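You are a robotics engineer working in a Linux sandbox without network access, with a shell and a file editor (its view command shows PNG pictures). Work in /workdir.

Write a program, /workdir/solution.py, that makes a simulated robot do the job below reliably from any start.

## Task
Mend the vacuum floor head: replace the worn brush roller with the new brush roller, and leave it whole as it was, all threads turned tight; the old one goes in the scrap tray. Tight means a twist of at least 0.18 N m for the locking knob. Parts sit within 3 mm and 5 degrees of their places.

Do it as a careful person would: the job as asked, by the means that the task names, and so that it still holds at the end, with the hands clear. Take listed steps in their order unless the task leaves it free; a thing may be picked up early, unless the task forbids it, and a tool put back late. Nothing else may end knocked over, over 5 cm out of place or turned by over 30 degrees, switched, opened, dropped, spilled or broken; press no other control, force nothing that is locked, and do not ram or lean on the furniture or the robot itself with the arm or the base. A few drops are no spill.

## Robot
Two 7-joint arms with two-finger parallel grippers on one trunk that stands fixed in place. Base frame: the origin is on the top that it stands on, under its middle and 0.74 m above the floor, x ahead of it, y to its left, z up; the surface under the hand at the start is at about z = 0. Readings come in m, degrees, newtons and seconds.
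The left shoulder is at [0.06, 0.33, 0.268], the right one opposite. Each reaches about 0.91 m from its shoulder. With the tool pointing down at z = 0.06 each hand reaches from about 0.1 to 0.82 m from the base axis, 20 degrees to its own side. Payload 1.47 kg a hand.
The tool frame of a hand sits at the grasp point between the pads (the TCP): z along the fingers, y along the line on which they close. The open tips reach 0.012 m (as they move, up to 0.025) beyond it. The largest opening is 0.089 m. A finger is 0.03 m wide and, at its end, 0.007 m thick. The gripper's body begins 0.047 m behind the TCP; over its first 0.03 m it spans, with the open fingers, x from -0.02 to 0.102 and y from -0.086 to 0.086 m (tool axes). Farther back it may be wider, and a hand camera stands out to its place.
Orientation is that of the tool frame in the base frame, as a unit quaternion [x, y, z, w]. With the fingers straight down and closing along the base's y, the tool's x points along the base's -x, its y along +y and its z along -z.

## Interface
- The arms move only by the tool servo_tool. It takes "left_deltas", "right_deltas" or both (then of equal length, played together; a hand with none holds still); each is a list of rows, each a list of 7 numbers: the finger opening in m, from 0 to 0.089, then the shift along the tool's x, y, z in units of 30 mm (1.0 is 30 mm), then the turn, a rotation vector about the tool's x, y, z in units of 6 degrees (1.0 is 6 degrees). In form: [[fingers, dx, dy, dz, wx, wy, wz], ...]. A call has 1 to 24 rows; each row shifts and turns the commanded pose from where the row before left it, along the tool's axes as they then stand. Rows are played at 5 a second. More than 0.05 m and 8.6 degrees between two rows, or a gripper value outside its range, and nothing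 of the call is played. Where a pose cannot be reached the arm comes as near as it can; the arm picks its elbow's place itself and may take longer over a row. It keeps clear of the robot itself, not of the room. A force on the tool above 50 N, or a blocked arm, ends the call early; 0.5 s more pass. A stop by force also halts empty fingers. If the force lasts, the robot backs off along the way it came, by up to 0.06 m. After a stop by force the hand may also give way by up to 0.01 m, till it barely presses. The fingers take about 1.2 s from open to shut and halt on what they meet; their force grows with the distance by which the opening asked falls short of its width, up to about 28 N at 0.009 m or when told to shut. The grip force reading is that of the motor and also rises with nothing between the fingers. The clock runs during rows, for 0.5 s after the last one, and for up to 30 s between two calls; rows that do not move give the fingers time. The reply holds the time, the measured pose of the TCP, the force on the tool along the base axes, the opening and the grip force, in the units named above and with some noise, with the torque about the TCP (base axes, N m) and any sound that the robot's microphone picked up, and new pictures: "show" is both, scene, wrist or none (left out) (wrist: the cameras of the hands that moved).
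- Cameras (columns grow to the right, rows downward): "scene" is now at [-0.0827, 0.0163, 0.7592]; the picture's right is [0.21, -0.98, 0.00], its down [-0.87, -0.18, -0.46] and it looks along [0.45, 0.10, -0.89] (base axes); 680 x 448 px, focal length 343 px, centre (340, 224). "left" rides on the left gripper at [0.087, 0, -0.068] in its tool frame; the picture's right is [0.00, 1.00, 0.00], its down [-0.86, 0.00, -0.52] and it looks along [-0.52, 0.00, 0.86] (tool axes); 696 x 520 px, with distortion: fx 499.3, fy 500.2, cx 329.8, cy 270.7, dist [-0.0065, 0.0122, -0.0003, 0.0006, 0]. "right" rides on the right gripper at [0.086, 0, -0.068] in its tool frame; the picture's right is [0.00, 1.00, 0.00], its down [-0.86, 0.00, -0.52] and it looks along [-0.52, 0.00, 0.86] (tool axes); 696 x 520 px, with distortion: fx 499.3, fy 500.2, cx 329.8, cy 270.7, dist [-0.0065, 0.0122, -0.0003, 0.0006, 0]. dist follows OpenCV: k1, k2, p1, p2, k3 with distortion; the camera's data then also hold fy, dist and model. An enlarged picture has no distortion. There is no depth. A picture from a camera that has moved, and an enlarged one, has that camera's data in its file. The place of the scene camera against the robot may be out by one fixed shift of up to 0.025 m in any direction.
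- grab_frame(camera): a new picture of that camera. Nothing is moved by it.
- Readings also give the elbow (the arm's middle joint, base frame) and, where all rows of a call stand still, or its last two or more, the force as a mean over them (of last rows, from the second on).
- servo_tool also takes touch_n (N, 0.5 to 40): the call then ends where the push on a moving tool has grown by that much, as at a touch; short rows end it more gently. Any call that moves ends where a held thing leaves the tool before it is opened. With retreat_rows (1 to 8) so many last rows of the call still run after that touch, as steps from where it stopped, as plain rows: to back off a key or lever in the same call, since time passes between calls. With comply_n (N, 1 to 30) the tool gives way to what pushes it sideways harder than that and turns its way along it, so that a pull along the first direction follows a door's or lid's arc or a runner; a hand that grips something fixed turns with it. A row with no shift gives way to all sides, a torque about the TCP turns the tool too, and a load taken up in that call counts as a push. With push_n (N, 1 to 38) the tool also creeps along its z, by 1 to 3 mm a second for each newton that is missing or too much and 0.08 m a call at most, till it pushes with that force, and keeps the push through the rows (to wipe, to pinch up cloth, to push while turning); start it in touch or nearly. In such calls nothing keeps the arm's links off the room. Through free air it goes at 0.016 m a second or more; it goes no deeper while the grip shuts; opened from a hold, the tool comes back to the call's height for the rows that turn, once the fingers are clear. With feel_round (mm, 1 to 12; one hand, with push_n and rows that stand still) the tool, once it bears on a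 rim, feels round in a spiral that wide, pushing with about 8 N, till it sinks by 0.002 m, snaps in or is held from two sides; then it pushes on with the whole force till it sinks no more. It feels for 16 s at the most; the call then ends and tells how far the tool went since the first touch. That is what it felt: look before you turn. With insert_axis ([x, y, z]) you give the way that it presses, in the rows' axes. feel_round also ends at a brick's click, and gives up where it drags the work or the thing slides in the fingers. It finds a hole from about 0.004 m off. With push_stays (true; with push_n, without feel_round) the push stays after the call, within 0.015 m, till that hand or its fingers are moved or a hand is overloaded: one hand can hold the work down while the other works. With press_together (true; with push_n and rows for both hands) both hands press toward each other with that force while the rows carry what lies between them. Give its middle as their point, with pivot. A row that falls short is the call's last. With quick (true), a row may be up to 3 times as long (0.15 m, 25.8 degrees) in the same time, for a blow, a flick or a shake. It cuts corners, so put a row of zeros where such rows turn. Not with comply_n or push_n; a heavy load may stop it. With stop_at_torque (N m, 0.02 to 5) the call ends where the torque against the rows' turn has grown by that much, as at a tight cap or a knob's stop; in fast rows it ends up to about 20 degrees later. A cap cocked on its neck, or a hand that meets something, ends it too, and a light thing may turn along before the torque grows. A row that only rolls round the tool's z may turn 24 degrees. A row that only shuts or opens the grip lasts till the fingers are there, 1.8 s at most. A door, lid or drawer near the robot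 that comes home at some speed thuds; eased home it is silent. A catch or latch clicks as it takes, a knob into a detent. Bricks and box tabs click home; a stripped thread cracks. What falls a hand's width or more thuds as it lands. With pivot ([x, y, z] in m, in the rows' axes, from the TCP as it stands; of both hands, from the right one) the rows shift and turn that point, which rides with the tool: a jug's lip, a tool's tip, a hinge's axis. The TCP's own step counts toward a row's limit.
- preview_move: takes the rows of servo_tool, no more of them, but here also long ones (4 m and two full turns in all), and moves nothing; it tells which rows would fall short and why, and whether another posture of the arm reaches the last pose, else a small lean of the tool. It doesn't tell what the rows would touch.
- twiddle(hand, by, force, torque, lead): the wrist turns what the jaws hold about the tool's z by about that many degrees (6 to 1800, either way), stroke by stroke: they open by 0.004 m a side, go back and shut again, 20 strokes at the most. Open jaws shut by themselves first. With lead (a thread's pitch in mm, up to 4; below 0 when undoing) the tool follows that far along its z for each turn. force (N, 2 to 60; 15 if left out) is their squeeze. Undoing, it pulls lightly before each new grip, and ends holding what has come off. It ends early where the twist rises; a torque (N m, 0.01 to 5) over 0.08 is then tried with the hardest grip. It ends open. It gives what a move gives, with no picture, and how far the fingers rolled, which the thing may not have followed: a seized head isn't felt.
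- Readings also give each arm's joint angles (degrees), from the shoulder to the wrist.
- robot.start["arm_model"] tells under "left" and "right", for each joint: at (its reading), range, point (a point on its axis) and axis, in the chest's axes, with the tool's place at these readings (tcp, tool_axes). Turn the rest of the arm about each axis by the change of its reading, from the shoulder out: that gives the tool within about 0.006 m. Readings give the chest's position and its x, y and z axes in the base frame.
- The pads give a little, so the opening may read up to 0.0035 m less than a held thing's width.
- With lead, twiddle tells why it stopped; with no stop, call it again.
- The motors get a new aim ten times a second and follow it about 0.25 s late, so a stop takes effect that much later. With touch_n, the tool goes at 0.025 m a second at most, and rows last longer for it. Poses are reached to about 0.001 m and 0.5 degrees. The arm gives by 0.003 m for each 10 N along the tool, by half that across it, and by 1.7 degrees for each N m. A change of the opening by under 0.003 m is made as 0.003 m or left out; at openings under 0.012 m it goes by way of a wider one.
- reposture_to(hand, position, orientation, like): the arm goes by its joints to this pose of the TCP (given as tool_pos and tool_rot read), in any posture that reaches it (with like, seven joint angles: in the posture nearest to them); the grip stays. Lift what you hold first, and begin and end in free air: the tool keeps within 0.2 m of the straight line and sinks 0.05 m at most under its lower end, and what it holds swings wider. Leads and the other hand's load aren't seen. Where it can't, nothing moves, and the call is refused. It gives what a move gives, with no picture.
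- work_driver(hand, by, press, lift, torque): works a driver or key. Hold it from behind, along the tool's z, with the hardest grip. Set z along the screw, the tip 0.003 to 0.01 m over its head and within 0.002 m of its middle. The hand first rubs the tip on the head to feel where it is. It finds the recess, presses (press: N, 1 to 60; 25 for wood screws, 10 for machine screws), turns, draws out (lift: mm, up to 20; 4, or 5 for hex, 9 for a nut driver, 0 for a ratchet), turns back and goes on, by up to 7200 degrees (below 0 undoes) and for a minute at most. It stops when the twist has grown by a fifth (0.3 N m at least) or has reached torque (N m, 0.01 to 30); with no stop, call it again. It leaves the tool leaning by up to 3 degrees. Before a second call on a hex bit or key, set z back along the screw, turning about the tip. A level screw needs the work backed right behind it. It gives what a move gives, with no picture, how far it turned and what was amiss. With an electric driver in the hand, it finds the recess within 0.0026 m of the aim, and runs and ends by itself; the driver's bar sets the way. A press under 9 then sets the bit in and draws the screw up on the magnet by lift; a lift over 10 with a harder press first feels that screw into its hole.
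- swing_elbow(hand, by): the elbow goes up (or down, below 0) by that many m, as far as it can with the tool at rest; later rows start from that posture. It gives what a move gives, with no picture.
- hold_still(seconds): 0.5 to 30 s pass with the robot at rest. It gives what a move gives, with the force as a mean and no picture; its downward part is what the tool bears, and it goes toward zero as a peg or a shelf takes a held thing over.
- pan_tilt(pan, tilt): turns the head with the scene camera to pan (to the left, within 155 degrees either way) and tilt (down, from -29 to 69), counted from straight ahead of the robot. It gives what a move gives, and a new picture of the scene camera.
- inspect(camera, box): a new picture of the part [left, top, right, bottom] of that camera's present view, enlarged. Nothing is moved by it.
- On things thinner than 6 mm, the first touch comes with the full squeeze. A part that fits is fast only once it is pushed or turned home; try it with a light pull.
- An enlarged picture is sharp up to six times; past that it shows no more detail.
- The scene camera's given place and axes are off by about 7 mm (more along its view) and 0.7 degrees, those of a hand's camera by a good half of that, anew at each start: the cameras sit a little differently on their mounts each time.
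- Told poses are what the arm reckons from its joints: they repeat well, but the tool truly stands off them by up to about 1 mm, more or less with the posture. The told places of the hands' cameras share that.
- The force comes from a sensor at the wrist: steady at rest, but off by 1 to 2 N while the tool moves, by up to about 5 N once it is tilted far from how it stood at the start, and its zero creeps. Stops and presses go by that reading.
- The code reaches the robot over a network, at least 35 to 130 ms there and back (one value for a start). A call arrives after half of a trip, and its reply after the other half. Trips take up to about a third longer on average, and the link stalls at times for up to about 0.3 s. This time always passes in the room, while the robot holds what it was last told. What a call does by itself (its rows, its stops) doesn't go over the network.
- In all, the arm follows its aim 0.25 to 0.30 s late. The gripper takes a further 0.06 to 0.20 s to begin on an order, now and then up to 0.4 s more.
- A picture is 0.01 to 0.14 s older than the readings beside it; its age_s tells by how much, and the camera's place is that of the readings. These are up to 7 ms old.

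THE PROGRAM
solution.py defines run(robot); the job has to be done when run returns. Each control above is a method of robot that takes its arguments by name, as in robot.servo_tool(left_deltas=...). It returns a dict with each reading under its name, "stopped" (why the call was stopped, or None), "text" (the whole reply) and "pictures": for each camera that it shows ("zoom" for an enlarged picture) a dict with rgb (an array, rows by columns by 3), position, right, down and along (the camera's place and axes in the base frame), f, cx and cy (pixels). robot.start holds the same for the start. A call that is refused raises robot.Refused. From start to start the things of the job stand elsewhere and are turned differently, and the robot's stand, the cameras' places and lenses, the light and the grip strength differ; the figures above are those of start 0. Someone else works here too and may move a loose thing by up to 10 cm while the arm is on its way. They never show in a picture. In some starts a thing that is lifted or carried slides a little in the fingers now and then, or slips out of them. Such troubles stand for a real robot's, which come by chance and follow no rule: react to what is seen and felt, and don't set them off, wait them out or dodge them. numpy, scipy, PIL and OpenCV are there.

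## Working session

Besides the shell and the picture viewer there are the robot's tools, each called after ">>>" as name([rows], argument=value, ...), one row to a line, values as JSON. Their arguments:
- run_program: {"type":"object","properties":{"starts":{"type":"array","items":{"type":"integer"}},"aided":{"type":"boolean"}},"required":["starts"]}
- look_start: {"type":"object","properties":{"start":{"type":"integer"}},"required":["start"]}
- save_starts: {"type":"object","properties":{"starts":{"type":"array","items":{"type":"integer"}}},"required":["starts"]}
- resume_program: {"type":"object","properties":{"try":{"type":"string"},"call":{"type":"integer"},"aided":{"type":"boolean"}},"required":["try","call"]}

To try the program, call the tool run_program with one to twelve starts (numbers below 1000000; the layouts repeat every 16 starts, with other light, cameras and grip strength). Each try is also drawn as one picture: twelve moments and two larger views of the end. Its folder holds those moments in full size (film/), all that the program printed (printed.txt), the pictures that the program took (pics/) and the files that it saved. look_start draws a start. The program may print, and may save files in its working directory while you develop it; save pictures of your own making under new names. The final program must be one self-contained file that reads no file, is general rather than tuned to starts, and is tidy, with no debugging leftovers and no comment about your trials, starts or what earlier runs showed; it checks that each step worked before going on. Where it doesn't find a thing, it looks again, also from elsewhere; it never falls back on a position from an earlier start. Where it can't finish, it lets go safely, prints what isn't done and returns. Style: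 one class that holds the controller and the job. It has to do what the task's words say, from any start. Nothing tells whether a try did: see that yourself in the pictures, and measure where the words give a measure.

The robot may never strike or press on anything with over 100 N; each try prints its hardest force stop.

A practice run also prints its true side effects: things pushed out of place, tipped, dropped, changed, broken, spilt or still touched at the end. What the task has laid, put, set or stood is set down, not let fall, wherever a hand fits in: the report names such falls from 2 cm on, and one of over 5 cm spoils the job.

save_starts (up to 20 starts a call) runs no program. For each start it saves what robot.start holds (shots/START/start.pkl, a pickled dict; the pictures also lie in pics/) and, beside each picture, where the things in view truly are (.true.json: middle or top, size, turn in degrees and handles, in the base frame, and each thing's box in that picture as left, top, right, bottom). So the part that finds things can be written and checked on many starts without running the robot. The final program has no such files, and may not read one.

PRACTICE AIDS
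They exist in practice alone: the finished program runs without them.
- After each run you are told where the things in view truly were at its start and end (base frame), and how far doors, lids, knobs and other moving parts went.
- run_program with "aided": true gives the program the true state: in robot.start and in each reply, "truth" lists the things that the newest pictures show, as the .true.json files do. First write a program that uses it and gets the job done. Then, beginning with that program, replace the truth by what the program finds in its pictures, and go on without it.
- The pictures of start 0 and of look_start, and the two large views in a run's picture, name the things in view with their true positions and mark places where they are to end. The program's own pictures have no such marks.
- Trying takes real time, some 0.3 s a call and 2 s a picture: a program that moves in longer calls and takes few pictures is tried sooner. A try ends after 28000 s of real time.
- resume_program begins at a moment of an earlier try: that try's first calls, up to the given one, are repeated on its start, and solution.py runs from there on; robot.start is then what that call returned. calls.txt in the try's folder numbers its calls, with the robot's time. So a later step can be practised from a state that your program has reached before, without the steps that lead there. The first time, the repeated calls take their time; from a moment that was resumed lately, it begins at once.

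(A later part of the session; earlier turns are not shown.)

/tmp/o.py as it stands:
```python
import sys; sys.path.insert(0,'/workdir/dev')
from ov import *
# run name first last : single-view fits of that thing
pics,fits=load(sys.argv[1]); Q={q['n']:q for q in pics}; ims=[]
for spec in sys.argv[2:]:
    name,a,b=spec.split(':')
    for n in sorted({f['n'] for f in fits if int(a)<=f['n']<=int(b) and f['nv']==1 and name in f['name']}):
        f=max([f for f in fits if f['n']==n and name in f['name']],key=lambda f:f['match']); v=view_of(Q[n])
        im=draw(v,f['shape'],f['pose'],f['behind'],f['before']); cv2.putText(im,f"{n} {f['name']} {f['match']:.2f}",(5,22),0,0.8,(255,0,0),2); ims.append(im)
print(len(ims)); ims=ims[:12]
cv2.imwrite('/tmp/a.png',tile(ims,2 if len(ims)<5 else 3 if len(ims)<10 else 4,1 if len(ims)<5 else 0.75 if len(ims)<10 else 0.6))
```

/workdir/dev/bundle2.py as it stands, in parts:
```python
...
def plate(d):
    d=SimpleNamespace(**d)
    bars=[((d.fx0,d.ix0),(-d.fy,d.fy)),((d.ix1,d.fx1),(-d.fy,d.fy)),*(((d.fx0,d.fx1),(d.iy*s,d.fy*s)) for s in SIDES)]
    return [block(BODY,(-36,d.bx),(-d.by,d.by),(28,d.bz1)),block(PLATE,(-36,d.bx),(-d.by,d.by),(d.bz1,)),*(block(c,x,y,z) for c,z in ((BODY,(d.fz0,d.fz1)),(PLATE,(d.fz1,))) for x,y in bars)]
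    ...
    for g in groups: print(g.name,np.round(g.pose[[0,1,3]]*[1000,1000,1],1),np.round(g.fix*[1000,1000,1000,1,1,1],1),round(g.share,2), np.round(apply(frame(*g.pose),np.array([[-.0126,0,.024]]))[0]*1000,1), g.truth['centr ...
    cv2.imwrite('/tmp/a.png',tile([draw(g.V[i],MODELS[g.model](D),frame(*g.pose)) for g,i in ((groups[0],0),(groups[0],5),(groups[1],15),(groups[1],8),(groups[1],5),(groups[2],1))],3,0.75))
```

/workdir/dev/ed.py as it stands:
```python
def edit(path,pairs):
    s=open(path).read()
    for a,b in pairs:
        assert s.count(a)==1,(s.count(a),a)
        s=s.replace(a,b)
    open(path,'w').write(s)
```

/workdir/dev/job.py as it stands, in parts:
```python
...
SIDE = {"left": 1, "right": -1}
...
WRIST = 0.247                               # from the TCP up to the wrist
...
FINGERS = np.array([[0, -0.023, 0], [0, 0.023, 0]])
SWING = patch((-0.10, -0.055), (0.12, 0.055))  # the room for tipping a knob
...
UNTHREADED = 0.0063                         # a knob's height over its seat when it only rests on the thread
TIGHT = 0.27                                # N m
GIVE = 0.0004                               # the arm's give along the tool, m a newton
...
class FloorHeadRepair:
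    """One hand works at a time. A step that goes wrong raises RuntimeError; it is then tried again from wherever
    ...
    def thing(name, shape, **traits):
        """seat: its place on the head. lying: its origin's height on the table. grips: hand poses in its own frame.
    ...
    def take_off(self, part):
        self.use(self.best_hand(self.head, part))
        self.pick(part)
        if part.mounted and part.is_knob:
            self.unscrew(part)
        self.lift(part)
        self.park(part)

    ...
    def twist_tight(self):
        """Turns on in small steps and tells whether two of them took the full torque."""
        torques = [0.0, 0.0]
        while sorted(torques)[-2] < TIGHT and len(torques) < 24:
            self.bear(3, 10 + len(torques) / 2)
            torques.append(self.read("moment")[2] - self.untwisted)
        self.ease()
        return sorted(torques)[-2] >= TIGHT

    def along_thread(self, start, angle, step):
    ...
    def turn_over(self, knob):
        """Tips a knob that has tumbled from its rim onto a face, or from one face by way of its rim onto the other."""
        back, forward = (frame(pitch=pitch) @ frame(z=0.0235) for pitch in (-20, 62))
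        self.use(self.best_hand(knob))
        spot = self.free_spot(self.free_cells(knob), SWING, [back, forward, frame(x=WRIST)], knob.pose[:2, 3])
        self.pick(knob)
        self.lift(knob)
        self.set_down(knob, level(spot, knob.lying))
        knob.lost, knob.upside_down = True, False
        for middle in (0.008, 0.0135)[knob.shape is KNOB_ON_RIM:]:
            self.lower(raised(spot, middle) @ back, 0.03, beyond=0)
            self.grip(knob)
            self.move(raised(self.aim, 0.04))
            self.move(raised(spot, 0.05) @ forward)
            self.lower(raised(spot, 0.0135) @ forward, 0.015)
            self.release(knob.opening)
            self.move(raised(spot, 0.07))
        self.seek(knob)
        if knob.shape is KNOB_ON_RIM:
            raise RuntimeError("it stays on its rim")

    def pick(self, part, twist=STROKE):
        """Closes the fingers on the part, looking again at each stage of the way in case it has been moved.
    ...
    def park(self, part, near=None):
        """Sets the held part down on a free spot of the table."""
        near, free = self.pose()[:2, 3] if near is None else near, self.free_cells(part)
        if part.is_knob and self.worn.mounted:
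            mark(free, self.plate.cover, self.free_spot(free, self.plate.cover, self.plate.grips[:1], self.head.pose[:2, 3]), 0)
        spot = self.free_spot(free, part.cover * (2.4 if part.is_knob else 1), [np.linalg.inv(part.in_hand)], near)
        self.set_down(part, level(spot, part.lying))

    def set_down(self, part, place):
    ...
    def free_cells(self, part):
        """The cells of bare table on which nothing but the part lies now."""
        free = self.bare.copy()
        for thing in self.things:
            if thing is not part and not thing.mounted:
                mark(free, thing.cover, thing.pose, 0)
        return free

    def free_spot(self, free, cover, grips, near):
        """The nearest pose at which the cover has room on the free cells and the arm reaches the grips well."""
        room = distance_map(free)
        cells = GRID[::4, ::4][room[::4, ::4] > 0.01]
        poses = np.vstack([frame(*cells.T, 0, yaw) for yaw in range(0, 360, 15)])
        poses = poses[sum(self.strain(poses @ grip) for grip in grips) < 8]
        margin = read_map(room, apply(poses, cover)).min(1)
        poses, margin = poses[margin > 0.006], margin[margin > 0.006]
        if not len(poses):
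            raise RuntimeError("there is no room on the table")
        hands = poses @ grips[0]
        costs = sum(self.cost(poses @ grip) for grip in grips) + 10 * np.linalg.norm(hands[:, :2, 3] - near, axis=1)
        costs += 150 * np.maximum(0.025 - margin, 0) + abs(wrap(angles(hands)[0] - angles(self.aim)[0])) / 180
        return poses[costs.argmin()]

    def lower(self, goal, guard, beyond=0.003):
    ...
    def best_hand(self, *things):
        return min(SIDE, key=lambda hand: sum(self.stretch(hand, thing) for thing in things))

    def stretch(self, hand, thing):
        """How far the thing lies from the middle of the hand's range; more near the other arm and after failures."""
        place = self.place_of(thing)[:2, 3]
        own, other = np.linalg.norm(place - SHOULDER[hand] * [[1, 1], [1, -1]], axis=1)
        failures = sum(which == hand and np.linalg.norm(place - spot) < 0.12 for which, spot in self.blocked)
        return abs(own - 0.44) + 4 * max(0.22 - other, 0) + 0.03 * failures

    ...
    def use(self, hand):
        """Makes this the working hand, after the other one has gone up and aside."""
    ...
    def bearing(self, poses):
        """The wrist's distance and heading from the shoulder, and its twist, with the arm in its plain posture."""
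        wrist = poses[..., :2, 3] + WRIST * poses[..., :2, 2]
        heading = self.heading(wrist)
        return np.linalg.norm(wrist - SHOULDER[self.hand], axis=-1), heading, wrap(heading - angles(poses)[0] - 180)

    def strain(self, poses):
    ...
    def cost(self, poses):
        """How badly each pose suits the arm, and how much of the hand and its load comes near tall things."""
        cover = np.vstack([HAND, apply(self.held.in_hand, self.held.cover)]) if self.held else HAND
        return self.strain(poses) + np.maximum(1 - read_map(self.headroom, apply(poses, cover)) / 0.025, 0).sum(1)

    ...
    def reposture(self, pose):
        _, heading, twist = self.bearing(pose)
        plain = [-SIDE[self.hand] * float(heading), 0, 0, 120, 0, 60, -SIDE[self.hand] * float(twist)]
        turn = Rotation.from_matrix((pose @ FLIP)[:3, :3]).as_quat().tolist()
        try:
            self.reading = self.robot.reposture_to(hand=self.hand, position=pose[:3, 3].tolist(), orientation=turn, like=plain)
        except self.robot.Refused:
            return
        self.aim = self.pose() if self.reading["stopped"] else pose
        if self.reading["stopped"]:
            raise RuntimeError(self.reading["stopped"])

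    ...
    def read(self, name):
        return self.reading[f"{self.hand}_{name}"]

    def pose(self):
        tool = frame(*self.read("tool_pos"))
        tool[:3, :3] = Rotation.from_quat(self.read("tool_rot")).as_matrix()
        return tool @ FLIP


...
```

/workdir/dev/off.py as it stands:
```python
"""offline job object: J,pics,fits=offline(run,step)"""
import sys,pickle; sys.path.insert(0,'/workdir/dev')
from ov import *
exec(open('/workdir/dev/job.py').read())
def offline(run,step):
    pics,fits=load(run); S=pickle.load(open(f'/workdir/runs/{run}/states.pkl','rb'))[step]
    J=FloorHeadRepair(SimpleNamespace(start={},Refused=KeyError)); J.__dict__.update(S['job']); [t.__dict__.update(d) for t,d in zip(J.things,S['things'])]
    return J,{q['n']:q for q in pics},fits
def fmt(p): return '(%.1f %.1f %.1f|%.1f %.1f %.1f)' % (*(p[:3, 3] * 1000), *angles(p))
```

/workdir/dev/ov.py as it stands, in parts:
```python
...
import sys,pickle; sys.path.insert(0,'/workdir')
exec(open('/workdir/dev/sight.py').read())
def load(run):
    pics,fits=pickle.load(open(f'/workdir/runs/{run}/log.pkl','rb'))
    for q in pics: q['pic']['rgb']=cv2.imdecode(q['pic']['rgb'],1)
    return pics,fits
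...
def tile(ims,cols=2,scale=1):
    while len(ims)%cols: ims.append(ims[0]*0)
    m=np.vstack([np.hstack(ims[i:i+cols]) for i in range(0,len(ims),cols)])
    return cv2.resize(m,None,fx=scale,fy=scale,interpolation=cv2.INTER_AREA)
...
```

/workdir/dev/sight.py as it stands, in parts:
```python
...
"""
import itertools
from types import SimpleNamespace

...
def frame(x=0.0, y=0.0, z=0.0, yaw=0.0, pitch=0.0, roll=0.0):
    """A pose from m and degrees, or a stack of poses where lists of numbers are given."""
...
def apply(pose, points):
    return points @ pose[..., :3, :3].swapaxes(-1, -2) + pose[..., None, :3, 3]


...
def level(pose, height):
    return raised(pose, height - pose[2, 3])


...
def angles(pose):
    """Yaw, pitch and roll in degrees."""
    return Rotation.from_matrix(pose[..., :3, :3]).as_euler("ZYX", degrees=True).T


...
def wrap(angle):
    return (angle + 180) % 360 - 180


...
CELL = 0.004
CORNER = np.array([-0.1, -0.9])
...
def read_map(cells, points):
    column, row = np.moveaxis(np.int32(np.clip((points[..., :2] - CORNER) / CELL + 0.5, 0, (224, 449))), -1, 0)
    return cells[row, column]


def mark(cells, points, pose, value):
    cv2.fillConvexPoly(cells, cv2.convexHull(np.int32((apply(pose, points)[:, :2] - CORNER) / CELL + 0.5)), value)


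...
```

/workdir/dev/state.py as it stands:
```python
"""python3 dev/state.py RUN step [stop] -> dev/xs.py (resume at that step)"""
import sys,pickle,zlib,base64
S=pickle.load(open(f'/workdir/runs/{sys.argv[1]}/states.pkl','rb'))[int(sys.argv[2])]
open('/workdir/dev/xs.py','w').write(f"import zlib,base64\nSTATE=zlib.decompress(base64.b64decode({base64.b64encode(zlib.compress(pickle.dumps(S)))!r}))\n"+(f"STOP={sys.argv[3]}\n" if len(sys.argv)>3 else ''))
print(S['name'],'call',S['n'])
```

```bash
cd /workdir && cat > /tmp/t6.py <<'EOF'
exec(open('/workdir/dev/off.py').read())
import glob,os
ims=[]
for r in sorted(glob.glob('runs/030_start*')+glob.glob('runs/027_start[045]')+glob.glob('runs/028_start[9]')+glob.glob('runs/028_start15')):
    run=os.path.basename(r); SS=pickle.load(open(f'{r}/states.pkl','rb'))
    J=FloorHeadRepair(SimpleNamespace(start={},Refused=KeyError))
    def ld(S): J.__dict__.update(S['job']); [t.__dict__.update(d) for t,d in zip(J.things,S['things'])]
    ld(SS[6]); out=f"{run[4:]} used {J.hand[0]} {fmt(J.plate.pose)} r={J.bearing(J.plate.pose@J.plate.grips[0])[0]:.2f}"; used=J.plate.pose
    ld(SS[3]); f=J.free_cells(J.plate); im=np.uint8(np.dstack([f*200,np.minimum(J.headroom/0.025,1)*120,f*0]))
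    for J.hand in SIDE:
        g=J.plate.grips[np.argmin(J.cost(J.head.pose@J.plate.grips))]; J.aim=J.head.pose@g
        try:
            s=J.free_spot(f,J.plate.cover,[g],J.head.pose[:2,3]); out+=f" | {J.hand[0]} st{J.stretch(J.hand,J.head):.2f} head c{J.cost(J.aim[None])[0]:.1f} {fmt(s)} r={J.bearing(s@g)[0]:.2f} c{J.cost((s@g)[None])[0]:.1f}"
            cv2.polylines(im,[cv2.convexHull(np.int32((apply(s,J.plate.cover)[:,:2]-CORNER)/CELL))],True,(0,0,255) if J.hand=='left' else (0,255,255))
        except RuntimeError: out+=f' | {J.hand[0]} none'
    print(out)
    im=im[::-1,::-1].transpose(1,0,2).copy(); cv2.putText(im,run,(5,15),0,0.5,(255,255,255),1); ims.append(im)
cv2.imwrite('/tmp/a.png',tile(ims[:15],3))
EOF
python3 /tmp/t6.py; grep -B12 -m1 "attempt put the worn" runs/030_start27/log.txt | grep "#" | cut -c1-150
```

```text
start0 used r (236.0 -516.0 -28.0|-75.0 0.0 0.0) r=0.25 | l st0.06 head c0.0 (268.0 476.0 0.0|-60.0 0.0 0.0) r=0.26 c0.0 | r st0.02 head c0.0 (236.0 -516.0 0.0|-75.0 0.0 0.0) r=0.25 c8.4
start4 used l (348.0 -164.0 -28.0|-90.0 0.0 0.0) r=0.56 | l st0.08 head c0.0 (348.0 -164.0 0.0|-90.0 0.0 0.0) r=0.56 c0.0 | r st0.08 head c0.0 (252.0 -52.0 0.0|75.0 0.0 0.0) r=0.33 c0.0
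start5 used r (316.0 -68.0 -28.0|165.0 0.0 0.0) r=0.37 | l st0.14 head c0.0 (316.0 428.0 0.0|-90.0 0.0 0.0) r=0.28 c0.0 | r st0.02 head c0.0 (284.0 -84.0 0.0|105.0 0.0 0.0) r=0.33 c0.0
start15 used r (444.0 -164.0 -28.0|-90.0 0.0 0.0) r=0.42 | l st0.13 head c0.0 (428.0 -164.0 0.0|-120.0 0.0 0.0) r=0.61 c0.1 | r st0.00 head c0.0 (476.0 -164.0 0.0|-90.0 0.0 0.0) r=0.45 c0.0
start9 used r (364.0 -36.0 -28.0|150.0 0.0 0.0) r=0.43 | l st0.13 head c0.0 (284.0 492.0 0.0|-30.0 0.0 0.0) r=0.27 c0.0 | r st0.03 head c0.0 (364.0 -36.0 0.0|150.0 0.0 0.0) r=0.43 c0.0
start17 used l (396.0 -164.0 -28.0|-90.0 0.0 0.0) r=0.59 | l st0.02 head c0.0 (236.0 92.0 0.0|0.0 0.0 0.0) r=0.29 c0.0 | r st0.11 head c0.0 (412.0 -84.0 0.0|90.0 0.0 0.0) r=0.42 c0.0
start18 used r (380.0 -164.0 -28.0|-75.0 0.0 0.0) r=0.36 | l st0.09 head c0.0 (380.0 -164.0 0.0|-75.0 0.0 0.0) r=0.58 c0.0 | r st0.04 head c0.0 (380.0 -164.0 0.0|-75.0 0.0 0.0) r=0.36 c0.0
start19 used r (460.0 -180.0 -28.0|-105.0 0.0 0.0) r=0.43 | l st0.07 head c0.0 (460.0 -180.0 0.0|-105.0 0.0 0.0) r=0.64 c1.1 | r st0.04 head c0.0 (460.0 -180.0 0.0|-105.0 0.0 0.0) r=0.43 c0.3
start21 used r (332.0 -52.0 -28.0|165.0 0.0 0.0) r=0.39 | l st0.14 head c0.0 (316.0 428.0 0.0|-90.0 0.0 0.0) r=0.28 c0.0 | r st0.02 head c0.0 (316.0 -100.0 0.0|90.0 0.0 0.0) r=0.34 c0.0
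start22 used r (284.0 -52.0 -28.0|120.0 0.0 0.0) r=0.35 | l st0.17 head c0.0 (348.0 -116.0 0.0|-60.0 0.0 0.0) r=0.52 c0.0 | r st0.02 head c0.2 (284.0 -52.0 0.0|120.0 0.0 0.0) r=0.35 c0.0
start23 used r (524.0 -436.0 -28.0|-30.0 0.0 0.0) r=0.46 | l st0.13 head c0.0 (220.0 508.0 0.0|-30.0 0.0 0.0) r=0.24 c0.3 | r st0.01 head c0.0 (524.0 -436.0 0.0|-30.0 0.0 0.0) r=0.46 c16.0
start24 used r (300.0 -196.0 -28.0|-60.0 0.0 0.0) r=0.27 | l st0.31 head c15.0 (300.0 -196.0 0.0|-60.0 0.0 0.0) r=0.57 c0.1 | r st0.17 head c0.0 (300.0 -196.0 0.0|-60.0 0.0 0.0) r=0.27 c0.0
start26 used r (188.0 -484.0 -28.0|90.0 0.0 0.0) r=0.21 | l st0.14 head c0.0 (236.0 508.0 0.0|-45.0 0.0 0.0) r=0.25 c0.0 | r st0.02 head c0.0 (236.0 -116.0 0.0|90.0 0.0 0.0) r=0.27 c0.0
start27 used r (220.0 -420.0 -28.0|105.0 0.0 0.0) r=0.19 | l st0.07 head c0.0 (252.0 556.0 0.0|-75.0 0.0 0.0) r=0.30 c1.2 | r st0.03 head c0.0 (220.0 -420.0 0.0|105.0 0.0 0.0) r=0.19 c6.7
start28 used r (284.0 -100.0 -28.0|0.0 0.0 0.0) r=0.31 | l st0.20 head c0.4 (268.0 -100.0 0.0|0.0 0.0 0.0) r=0.47 c0.0 | r st0.12 head c5.3 (268.0 -52.0 0.0|60.0 0.0 0.0) r=0.34 c0.0
start29 used r (236.0 -468.0 -28.0|90.0 0.0 0.0) r=0.23 | l st0.09 head c0.0 (300.0 476.0 0.0|-30.0 0.0 0.0) r=0.28 c0.0 | r st0.01 head c0.0 (332.0 -532.0 0.0|0.0 0.0 0.0) r=0.33 c5.2
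start30 used r (428.0 -180.0 -28.0|-105.0 0.0 0.0) r=0.40 | l st0.10 head c0.0 (428.0 -180.0 0.0|-105.0 0.0 0.0) r=0.62 c0.3 | r st0.00 head c0.0 (444.0 -180.0 0.0|-90.0 0.0 0.0) r=0.42 c0.0
```

View /tmp/a.png

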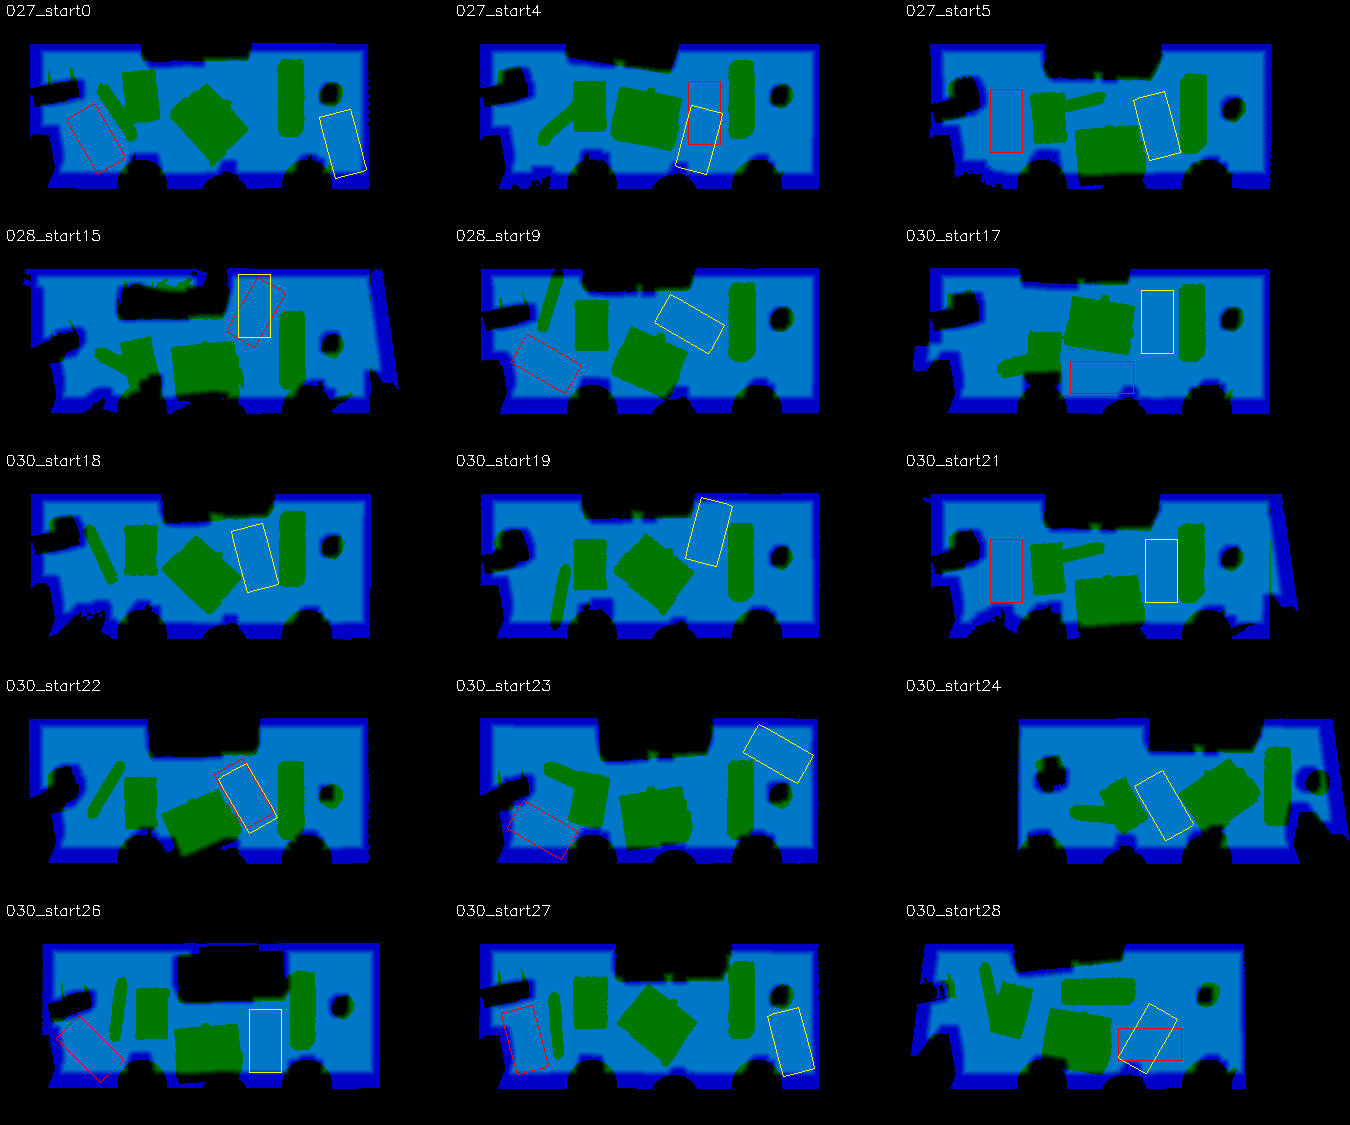

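```bash
cd /workdir && python3 dev/sum.py 030_start27 | head -9 | cut -c1-330; n=$(grep -n "attempt put the worn" runs/030_start27/log.txt | cut -d: -f1); sed -n "$((n-22)),${n}p" runs/030_start27/log.txt | grep "#" | cut -c1-150; echo; python3 dev/sum.py 030_start26 | sed -n '7,22p' | cut -c1-420;  python3 dev/sum.py 030_start28 | sed -n '8,12p' | cut -c1-420; python3 dev/sum.py 030_start22 | sed -n '8,11p' | cut -c1-420
```

```text
#0 t0 the head the new roller and : surve@0 he.57[-5 2 0] he.57[-5 2 0] ne.98[-4 3 2] ne.98[-4 3 2] ne.98[-4 3 2] ne.98[-4 3 2] ne.98[-4 3 2] ne.98[-4 3 2] tr.69 tr.69 tr.69 tr.69
#26 t41.1 the left camera left: he.81 fix [-1.2 -0.7 0.9 -0.1 0.2 0.4]
#40 t72.3 the right camera right: he.81 fix [ 1. -1.5 -9. -0. -0.3 0.3]
#56 t102.4 take off the 1K: pick@56 he.89 he.87 s-0.1 he.84 unscr@66 T T T T T T T F park@121 1K.99 s-1.2
#127 t229.5 take off the 2K: pick@127 he.87 he.79 s0.3 he.72 unscr@138 T T T T T T T T F park@199 2K.99 s0.1
#205 t373.8 take off the plate: pick@205 he.72 he.88 s-0.1 he.86 park@217 pl.43[0 0 -4] pl.42[0 0 -4] s0.2
#224 t408.4 R put the worn roller in the: pick@224 he.85 he.91 s-0.5 he.80 hover@237 wo.88[-0 -1 3] tr.62[-2 -0 0] tr.88 s2.5 confi@244 tr.96 wo.72[-2 -0 -0]
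#246 t445.8 R lay the new roller in its : pick@248 ne.94[0 1 2] ne.98 s0.1 ne.98 hover@259 ne.00 he.86 s-0.3 confi@266 he.90 ne.65 ne.69 ne.66 ne.64 ne.41[-17 -20 -20] ne.69 ne.14 ne.04

#205 t405.6 take off the plate: pick@205 he.87 he.81 s0.0 he.72 park@217 pl.74[0 2 1] s10.8 
   #221 !! take off the plate: the spot isnt free
      park@221 pl.71[1 3 1] s1.7 pick@230 pl.70 pl.70 pl.63 pl.66 s0.1 pl.67[0 2 -0] pl.67[0 2 -0] park@241 pl.69[0 4 -2] pl.70[1 2 1] s2.2
#247 t484.6 R put the worn roller in the: pick@247 he.86 he.72 s-0.1 he.41 he.40 hover@260 
   #261 !! put the worn roller in the tray: the worn R slipped out of the fingers
      seek@263 wo.26 wo.83 wo.21 wo.55[2 -14 1] wo.09 wo.83 wo.18 wo.21 wo.29 wo.12 wo.53 wo.23 wo.84 wo.49[-1 11 13] wo.43[6 7 20] wo.57[11 -0 25] wo.53[6 14 25] wo.51[6 -1 25] wo.53[9 14 23] wo.30 wo.13 wo.41[2 -13 13] wo.52[2 -14 1] wo.50[2 -14 1] wo.57[11 -0 25] wo.18 wo.69[3 1 8] wo.28 wo.50[9 14 23] wo.13 wo.52[4 15 14] wo.31 wo.13 wo.51[5 13 26] wo.10 wo.57[11 0 26] wo.21 wo.82 pick@268 he.88 he.77 s-0.1 he.43
#288 t562.8 R lay the new roller in its : pick@290 ne.92[-1 -1 -4] ne.99 s-0.1 ne.00 hover@301 ne.00 he.89 s0.0 confi@309 he.88 ne.81
#311 t602.3 put the plate back: pick@313 pl.72 pl.63 pl.62 s0.1 pl.69[0 2 -0] pl.69[0 2 -0] hover@324 
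   #325 !! put the plate back: the plate slipped out of the fingers
      seek@327 pl.67 pl.67 pl.67 pl.67 pl.03 pl.68 pl.67 pl.67 pl.67 pl.67 pl.05 pl.04 pl.54[-94 374 -45] pl.29 pick@336 pl.51 pl.51 pl.53 pl.54 s-0.7 pl.46 pl.46 hover@346 pl.51 pl.51 he.78 s0.1 confi@354 he.76 pl.92
#356 t696.5 screw the 1K on tight: pick@356 1K.97 1K.00 s0.8 1K.00 1K.99 s-0.2 s0.6 s8.1 s0.8 
   #388 !! screw the 1K on tight: the fingers didnt close on the 1K
      seek@390 1K.98 1K.98 1K.00 1K.00 1K.35 1K.33 1K.40 1K.38 1K.39 1K.37 1K.37 1K.40 1K.42 1K.39 1K.00 1K.00 1K.00 1K.00 1K.00 pick@394 1K.92 1K.99 s-0.1 1K.92 hover@405 1K.99 he.94 s6.8 feel_@412 s-4.9 F 
   #417 !! screw the 1K on tight: it doesnt take the thread
      park@417 1K.99 s0.7 pick@430 1K.97 1K.99 s-0.5 1K.00 1K.99 s-0.2 s-0.1 s0.6 s0.3 s0.7 seek@468 1K.98 1K.98 1K.00 1K.00 1K.34[1 -0 5] 1K.34[1 -0 5] 1K.31 1K.33 1K.39[-0 0 5] 1K.34[1 -0 4] 1K.32 1K.34[1 -0 2] 1K.34 1K.39[-0 0 5] 1K.00 1K.00 1K.00 1K.00 1K.00 pick@474 1K.93 1K.99 s-0.2 1K.96 hover@485 1K.99 he.54 he.54 s6.6 feel_@491 s0.4 T twist@535 T confi@544 he.94 1K.87
#546 t1097.8 screw the 2K on tight: pick@549 2K.97 2K.99 s0.0 2K.98 hover@560 2K.99 he.88 s5.6 feel_@567 s-0.6 T twist@608 T confi@622 he.81 2K.98
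#224 t425.7 R put the worn roller in the: pick@227 he.90 he.83 s0.3 he.72 hover@238 wo.76[-1 -1 7] tr.00 s14.1 
   #243 !! put the worn roller in the tray: the roller is caught on the trays rim
      park@243 wo.93 s1.7 pick@254 wo.67 wo.67 wo.67 wo.67 wo.28 wo.24 wo.36[-8 -14 0] wo.17 wo.88 s-0.2 wo.90 hover@266 wo.96 tr.46 tr.46 s1.6 confi@274 tr.88 wo.74
#276 t525.0 R lay the new roller in its : pick@278 ne.92[0 -0 3] ne.00 ne.16 ne.08 ne.00 ne.05 ne.00 ne.10 ne.00 
   #283 !! lay the new roller in its seats: the new R isnt where it was
#218 t405.0 R put the worn roller in the: pick@218 he.84 he.74 s0.3 he.73 hover@230 wo.89 tr.87 s0.3 confi@237 tr.96 wo.51 wo.51 wo.51 wo.52[14 -1 0] wo.04 wo.55[36 -1 0] wo.07 wo.45[36 -1 0] 
   #239 !! put the worn roller in the tray: the worn R doesnt sit in its place
      seek@241 wo.85 wo.13 wo.13 wo.11 wo.85 wo.56[32 -1 2] wo.56[32 -1 2] wo.35[14 -1 2] wo.56[32 -1 2] wo.83 wo.86 wo.50[32 5 15] wo.53[32 -1 2] wo.34[14 -1 2] wo.54[32 -1 2] wo.83 wo.06 wo.09 wo.05 wo.83 wo.00 wo.50[-103 331 -0] wo.23 wo.00 wo.10 wo.00 wo.32 wo.00
#245 t449.3 R lay the new roller in its : pick@247 ne.99[0 -0 4] ne.98 s-0.2 ne.98 hover@258 ne.00 he.91 s-0.7 confi@265 he.86 ne.62 ne.66[-1 2 -1] ne.70[-1 2 -2] ne.71[-1 2 -2]sed: invalid option -- '2'
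Usage: sed [OPTION]... {script-only-if-no-other-script} [input-file]...

  -n, --quiet, --silent
                 suppress automatic printing of pattern space
      --debug
                 annotate program execution
  -e script, --expression=script
                 add the script to the commands to be executed
  -f script-file, --file=script-file
                 add the contents of script-file to the commands to be executed
  --follow-symlinks
                 follow symlinks when processing in place
  -i[SUFFIX], --in-place[=SUFFIX]
                 edit files in place (makes backup if SUFFIX supplied)
  -l N, --line-length=N
                 specify the desired line-wrap length for the 'l' command
  --posix
                 disable all GNU extensions.
  -E, -r, --regexp-extended
                 use extended regular expressions in the script
                 (for portability use POSIX -E).
  -s, --separate
                 consider files as separate rather than as a single,
                 continuous long stream.
      --sandbox
                 operate in sandbox mode (disable e/r/w commands).
  -u, --unbuffered
                 load minimal amounts of data from the input files and flush
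                 the output buffers more often
  -z, --null-data
                 separate lines by NUL characters
      --help     display this help and exit
      --version  output version information and exit

If no -e, --expression, -f, or --file option is given, then the first
non-option argument is taken as the sed script to interpret.  All
remaining arguments are names of input files; if no input files are
specified, then the standard input is read.

GNU sed home page: <https://www.gnu.org/software/sed/>.
General help using GNU software: <https://www.gnu.org/gethelp/>.
```

```bash
cd /workdir && python3 dev/sum.py 030_start27 217 223 | cut -c1-170; echo; python3 dev/sum.py 030_start26 216 229 | grep -v "^>" | cut -c1-150; python3 /tmp/o.py 030_start26 plate:218:219 plate:222:224 plate:346:349 plate:339:341
```

```text
#217 r n1 (307.2 64.6 99.8|-35.6 0 -0.1) e0.2/0.1 F[-0.1 0.1 -1.2] Mz01 g0.0122 J3,7 1.0,-86.2
> park plate
#218 r n24 (298.3 -262.5 99.6|-155 0.2 -0.2) e0.5/0.2 F[-0.3 -0.2 -1.1] Mz01 g0.0122 J3,7 -1.7,-8.4
#219 r n15 (222.8 -431.9 99.9|105 0.1 -0.4) e0.8/0.3 F[-0.6 0.1 -1.0] Mz02 g0.0122 J3,7 -1.5,43.7
#220 r n2 L (223 -431.7 99.8|105.1 0.2 -0.5) e0.6/0.5 F[-0.2 0.2 -1.2] Mz02 g0.0122 J3,7 -1.5,43.7
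> track_held
fit plate v1 m0.43 (220.2 -417.9 38.1|105.1 -2.6 -0.4) moved 3.3 err [ 0.4 0.1 -4. ]
fit plate v1 m0.42 (220.2 -417.9 38.1|105.1 -2.6 -0.4) moved 3.3 err [ 0.4 0.1 -4. ]
in_hand (11.5 0 -59.9|0 0 0.1)
> lower
#221 r n2 (223 -431.7 71.1|105.1 -0.1 -0.2) e1.0/0.2 F[-0.6 -0.1 -1.1] Mz0 g0.0122 J3,7 -33.2,63.5
#222 r n16 {touch_n: 3} (223.3 -431.6 32.1|105.2 0 -0.2) e8.2/0.2 F[-0.2 0.5 0.7] Mz02 g0.0122 J3,7 -71.7,84.7 STOP15 the force on the tool changed by as much as was aske
short 0.2
> release
#223 r n1 (223.3 -431.6 32.1|105.1 -0.1 -0.2) e0.0/0.2 F[-0.5 -0.2 -0.3] Mz01 g0.0319 J3,7 -71.7,84.7

#216 r n5 {touch_n: 4.5} (194.8 68.1 85.0|-172.1 0.1 0) e0.3/0.3 F[0.1 0.0 -0.7] Mz0 g0.0121 J3,7 6.4,64.1
#217 r n1 (195.3 68 99.9|-172.1 0 0.1) e0.2/0.3 F[0.1 0.0 -0.9] Mz0 g0.0121 J3,7 6.5,63.8
#218 r n20 (251.4 -127.7 99.6|-90.2 -0.2 0.1) e0.6/0.3 F[0.4 -0.2 -0.8] Mz0 g0.0121 J3,7 -21.9,-32
#219 r n2 L (251.7 -127.7 99.8|-90.2 -0.1 0.2) e0.3/0.2 F[0.3 -0.3 -0.4] Mz0 g0.0121 J3,7 -21.9,-32
fit plate v1 m0.74 (252.7 -113.4 39.6|89.8 -0.8 -0.1) moved 2.9 err [0.5 2.1 1. ]
in_hand (-14.4 0.7 -60.1|180 -0.9 0.1)
#220 r n2 (250.5 -129.3 71.9|-90.2 -0.8 0.2) e0.9/0.2 F[0.1 -0.1 -0.5] Mz0 g0.0121 J3,7 -22.7,-32.1
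#221 r n16 {touch_n: 3} (250.9 -129.7 43.2|-90.2 -0.8 0.2) e18.9/0.2 F[0.5 0.3 -0.5] Mz0 g0.0121 J3,7 -23.8,-33.3 STOP12 the force on the tool changed
short 10.8
!! take off the plate: the spot isnt free
#222 r n3 (251.6 -130.2 100.0|-90.2 -0.8 0.2) e0.9/0 F[0.4 -0.1 -0.8] Mz01 g0.0121 J3,7 -20.7,-32.3
#223 r n19 (187.6 -497.4 99.8|-90.2 -0.8 0.2) e0.4/0.2 F[-0.1 0.1 -0.7] Mz0 g0.0121 J3,7 -56.1,-101.5
#224 r n2 L (188.1 -497 99.4|-89.7 -0.7 0.1) e1.2/0.4 F[0.3 -0.1 -0.8] Mz0 g0.0121 J3,7 -56.2,-101.8
fit plate v1 m0.71 (188.9 -480.6 39.3|90.3 -4.4 0) moved 2.8 err [1.1 2.8 0.7]
in_hand (-17.2 0.8 -59.9|180 -5.1 0.1)
#225 r n2 (188.3 -495.1 73.3|-89.8 -5 0.2) e1.4/0.3 F[0.1 0.0 -0.5] Mz0 g0.0121 J3,7 -59.5,-98.6
#226 r n16 {touch_n: 3} (188.4 -495.3 34.9|-89.8 -5.4 0.2) e9.8/0.4 F[0.2 -0.2 -0.7] Mz0 g0.0121 J3,7 -71.9,-93.6 STOP15 the force on the tool changed
short 1.7
#227 r n1 (188.3 -495.3 35.3|-89.8 -4.9 0.2) e0.4/0.6 F[0.3 -0.1 0.1] Mz01 g0.0325 J3,7 -71.9,-94
#228 r n3 (188.4 -495.2 75.7|-89.8 -4.9 0.1) e0.8/0.5 F[0.0 0.0 -0.5] Mz01 g0.0325 J3,7 -58.6,-98.9
#229 r n1 (188.5 -495.7 75.5|-89.8 -4.9 0.2) e0.7/0.6 F[0.0 -0.2 -0.1] Mz01 g0.0423 J3,7 -58.7,-98.9
5
```

View /tmp/a.png

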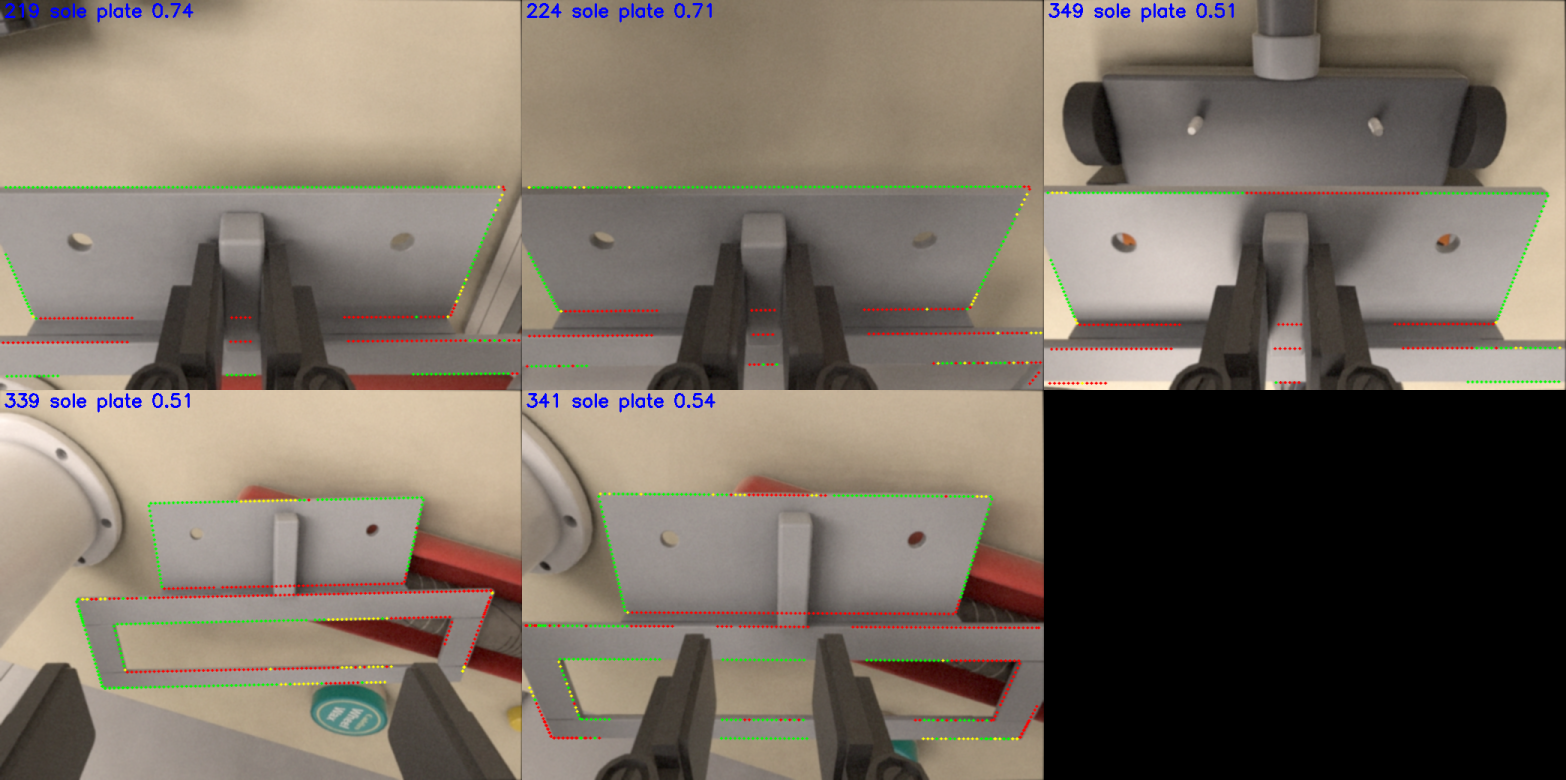

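```bash
cd /workdir && cat > dev/moved.py <<'EOF'
"""when did bystanders move (aided runs)"""
import sys,glob,pickle,numpy as np
for f in sorted(sum((glob.glob(f'/workdir/runs/{a}_start*/log.pkl') for a in sys.argv[1:]),[])):
    pics,_=pickle.load(open(f,'rb')); last={}; out=[]
    for q in pics:
        for t in q['truth']:
            if any(w in t['name'] for w in ('leaflet','rest','box','tin','tray')):
                c=np.array(t['centre'])*1000; k=t['name']
                if k in last and np.abs(c-last[k][1]).max()>0.5: out.append(f"{k} {last[k][0]}-{q['n']} {np.round(c-last[k][1]).tolist()}")
                last[k]=(q['n'],c)
    if out: print(f.split('/')[-2],out)
EOF
python3 dev/moved.py 027 028 030
cat > /tmp/ed4.py <<'EOF'
import sys; sys.path.insert(0,'/workdir/dev')
from ed import edit
edit('/workdir/dev/sight.py',[("import itertools\n","import copy\nimport itertools\n")])
edit('/workdir/dev/job.py',[
("TIGHT = 0.27                                # N m","TIGHT, TIGHT_ENOUGH = 0.30, 0.26            # N m"),
("while sorted(torques)[-2] < TIGHT and len(torques) < 24:","while sorted(torques)[-2] < TIGHT and len(torques) < 22:"),
("return sorted(torques)[-2] >= TIGHT\n","return sorted(torques)[-2] >= TIGHT_ENOUGH\n"),
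("""        self.use(self.best_hand(self.head, part))
        self.pick(part)
        if part.mounted""","""        self.use(self.best_hand(self.head, part) if part.is_knob else self.spot_for_plate()[0])
        self.pick(part)
        if part.mounted"""),
("""        self.use(self.best_hand(knob))
        spot = self.free_spot(self.free_cells(knob), SWING, [back, forward, frame(x=WRIST)], knob.pose[:2, 3])
""","""        hand, spot = self.free_spot(self.free_cells(knob), SWING, [back, forward, frame(x=WRIST)], knob.pose[:2, 3],
                                    self.hands_for(knob))
        self.use(hand)
"""),
("""            mark(free, self.plate.cover, self.free_spot(free, self.plate.cover, self.plate.grips[:1], self.head.pose[:2, 3]), 0)
        spot = self.free_spot(free, part.cover * (2.4 if part.is_knob else 1), [np.linalg.inv(part.in_hand)], near)
        self.set_down(part, level(spot, part.lying))
""","""            mark(free, self.plate.cover, self.spot_for_plate()[1], 0)
        cover = part.cover * (2.4 if part.is_knob else 1)
        _, spot = self.free_spot(free, cover, [np.linalg.inv(part.in_hand)], near, {self.hand: 0})
        self.set_down(part, level(spot, part.lying))

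    def spot_for_plate(self):
        plate = self.plate
        return self.free_spot(self.free_cells(plate), plate.cover, plate.grips[:1], self.head.pose[:2, 3], self.hands_for(plate))
"""),
("""            if thing is not part and not thing.mounted:
                mark(free""","""            if thing is not part and thing is not self.held and not thing.mounted:
                mark(free"""),
("""    def free_spot(self, free, cover, grips, near):
        \"\"\"The nearest pose at which the cover has room on the free cells and the arm reaches the grips well.\"\"\"
""","""    def free_spot(self, free, cover, grips, near, hands):
        \"\"\"The nearest pose at which the cover has room on the free cells and one of the hands, each with a cost of
        its own, reaches the grips well. Gives that hand and the pose.\"\"\"
"""),
("""        poses = poses[sum(self.strain(poses @ grip) for grip in grips) < 8]
        margin = read_map(room, apply(poses, cover)).min(1)
        poses, margin = poses[margin > 0.006], margin[margin > 0.006]
        if not len(poses):
            raise RuntimeError("there is no room on the table")
        hands = poses @ grips[0]
        costs = sum(self.cost(poses @ grip) for grip in grips) + 10 * np.linalg.norm(hands[:, :2, 3] - near, axis=1)
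        costs += 150 * np.maximum(0.025 - margin, 0) + abs(wrap(angles(hands)[0] - angles(self.aim)[0])) / 180
        return poses[costs.argmin()]
""","""        margin, held = read_map(room, apply(poses, cover)).min(1), poses @ grips[0]
        bother = 10 * np.linalg.norm(held[:, :2, 3] - near, axis=1) + 150 * np.maximum(0.025 - margin, 0)
        bother += abs(wrap(angles(held)[0] - angles(self.aim)[0])) / 180
        choices = []
        for hand, extra in hands.items():
            arm = copy.copy(self)
            arm.hand = hand
            usable = (margin > 0.006) & (sum(arm.strain(poses @ grip) for grip in grips) < 8)
            if usable.any():
                costs = extra + bother[usable] + sum(arm.cost(poses[usable] @ grip) for grip in grips)
                choices.append((costs.min(), hand, poses[usable][costs.argmin()]))
        if not choices:
            raise RuntimeError("there is no room on the table")
        return min(choices)[1:]
"""),
("""    def stretch(self, hand, thing):
""","""    def hands_for(self, thing):
        \"\"\"The hands that reach the thing, each with a cost.\"\"\"
        return {hand: 20 * self.stretch(hand, thing) for hand in SIDE
                if self.stretch(hand, thing) < 0.25 or hand == self.best_hand(thing)}

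    def stretch(self, hand, thing):
"""),
("""        _, heading, twist = self.bearing(pose)
        plain = [-SIDE[self.hand] * float(heading), 0, 0, 120, 0, 60, -SIDE[self.hand] * float(twist)]
""","""        \"\"\"Goes to the pose in the arm's plain posture; after a failure, with the elbow out to one side or the other.\"\"\"
        _, heading, twist = self.bearing(pose)
        elbow = (0, -60, 60)[len(self.blocked) // len(FINGERS) % 3]
        plain = [-SIDE[self.hand] * float(heading) - elbow, 0, elbow, 120, 0, 60, -SIDE[self.hand] * float(twist)]
"""),
])
EOF
python3 /tmp/ed4.py; cat > /tmp/t6.py <<'EOF'
exec(open('/workdir/dev/off.py').read())
import glob,os,time
for r in sorted(glob.glob('runs/030_start*')+glob.glob('runs/027_start[045]')+glob.glob('runs/028_start[9]')+glob.glob('runs/028_start15')):
    run=os.path.basename(r); SS=pickle.load(open(f'{r}/states.pkl','rb'))
    J=FloorHeadRepair(SimpleNamespace(start={},Refused=KeyError)); S=SS[3]; J.__dict__.update(S['job']); [t.__dict__.update(d) for t,d in zip(J.things,S['things'])]
    J.aim=frame(yaw=180); t=time.time(); J.hand,s=J.spot_for_plate(); g=s@J.plate.grips[0]
    print(run[4:],J.hand,fmt(s),'r=%.2f c%.1f'%(J.bearing(g)[0],J.cost(g[None])[0]),'%.1fs'%(time.time()-t))
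EOF
python3 /tmp/t6.py; python3 dev/state.py 030_start27 8 9; sh dev/build.sh dev/xs.py
```

```text
027_start5 ['scrap tray 264-270 [0.0, -1.0, 0.0]']
028_start13 ['wheel wax tin lid 224-232 [-1.0, -2.0, 0.0]', 'wheel wax tin 224-232 [-1.0, -2.0, 0.0]', 'wheel wax tin lid 242-247 [0.0, -1.0, 0.0]', 'wheel wax tin 242-247 [0.0, -1.0, 0.0]']
028_start3 ['brush rest 245-253 [0.0, -3.0, 0.0]']
028_start6 ['scrap tray 238-246 [0.0, -7.0, 0.0]', 'scrap tray 263-266 [0.0, 1.0, 0.0]']
028_start9 ['scrap tray 234-259 [1.0, -6.0, 0.0]']
030_start28 ['leaflet 298-348 [0.0, -1.0, 0.0]']
030_start30 ['leaflet 204-209 [1.0, 1.0, 0.0]']
start0 left (268.0 476.0 0.0|-60.0 0.0 0.0) r=0.26 c0.0 0.5s
start4 left (348.0 -84.0 0.0|90.0 0.0 0.0) r=0.51 c0.0 0.3s
start5 right (348.0 -68.0 0.0|180.0 0.0 0.0) r=0.40 c0.0 0.3s
start15 right (428.0 -164.0 0.0|-120.0 0.0 0.0) r=0.41 c0.0 0.3s
start9 right (364.0 -36.0 0.0|150.0 0.0 0.0) r=0.43 c0.0 0.3s
start17 left (412.0 -84.0 0.0|90.0 0.0 0.0) r=0.55 c0.0 0.3s
start18 right (316.0 -84.0 0.0|105.0 0.0 0.0) r=0.35 c0.2 0.2s
start19 right (460.0 -180.0 0.0|-105.0 0.0 0.0) r=0.43 c0.3 0.3s
start21 right (348.0 -68.0 0.0|180.0 0.0 0.0) r=0.40 c0.0 0.2s
start22 right (284.0 -52.0 0.0|120.0 0.0 0.0) r=0.35 c0.0 0.2s
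start23 right (444.0 -388.0 0.0|150.0 0.0 0.0) r=0.40 c0.2 0.2s
start24 right (428.0 44.0 0.0|-165.0 0.0 0.0) r=0.54 c0.0 0.2s
start26 right (252.0 -196.0 0.0|-90.0 0.0 0.0) r=0.24 c0.1 0.2s
start27 left (236.0 524.0 0.0|-90.0 0.0 0.0) r=0.27 c2.2 0.2s
start28 right (236.0 -100.0 0.0|180.0 0.0 0.0) r=0.30 c0.0 0.3s
start29 left (220.0 508.0 0.0|165.0 0.0 0.0) r=0.25 c0.0 0.3s
start30 right (444.0 -180.0 0.0|-105.0 0.0 0.0) r=0.42 c0.0 0.3s
put the sole plate back call 268
```

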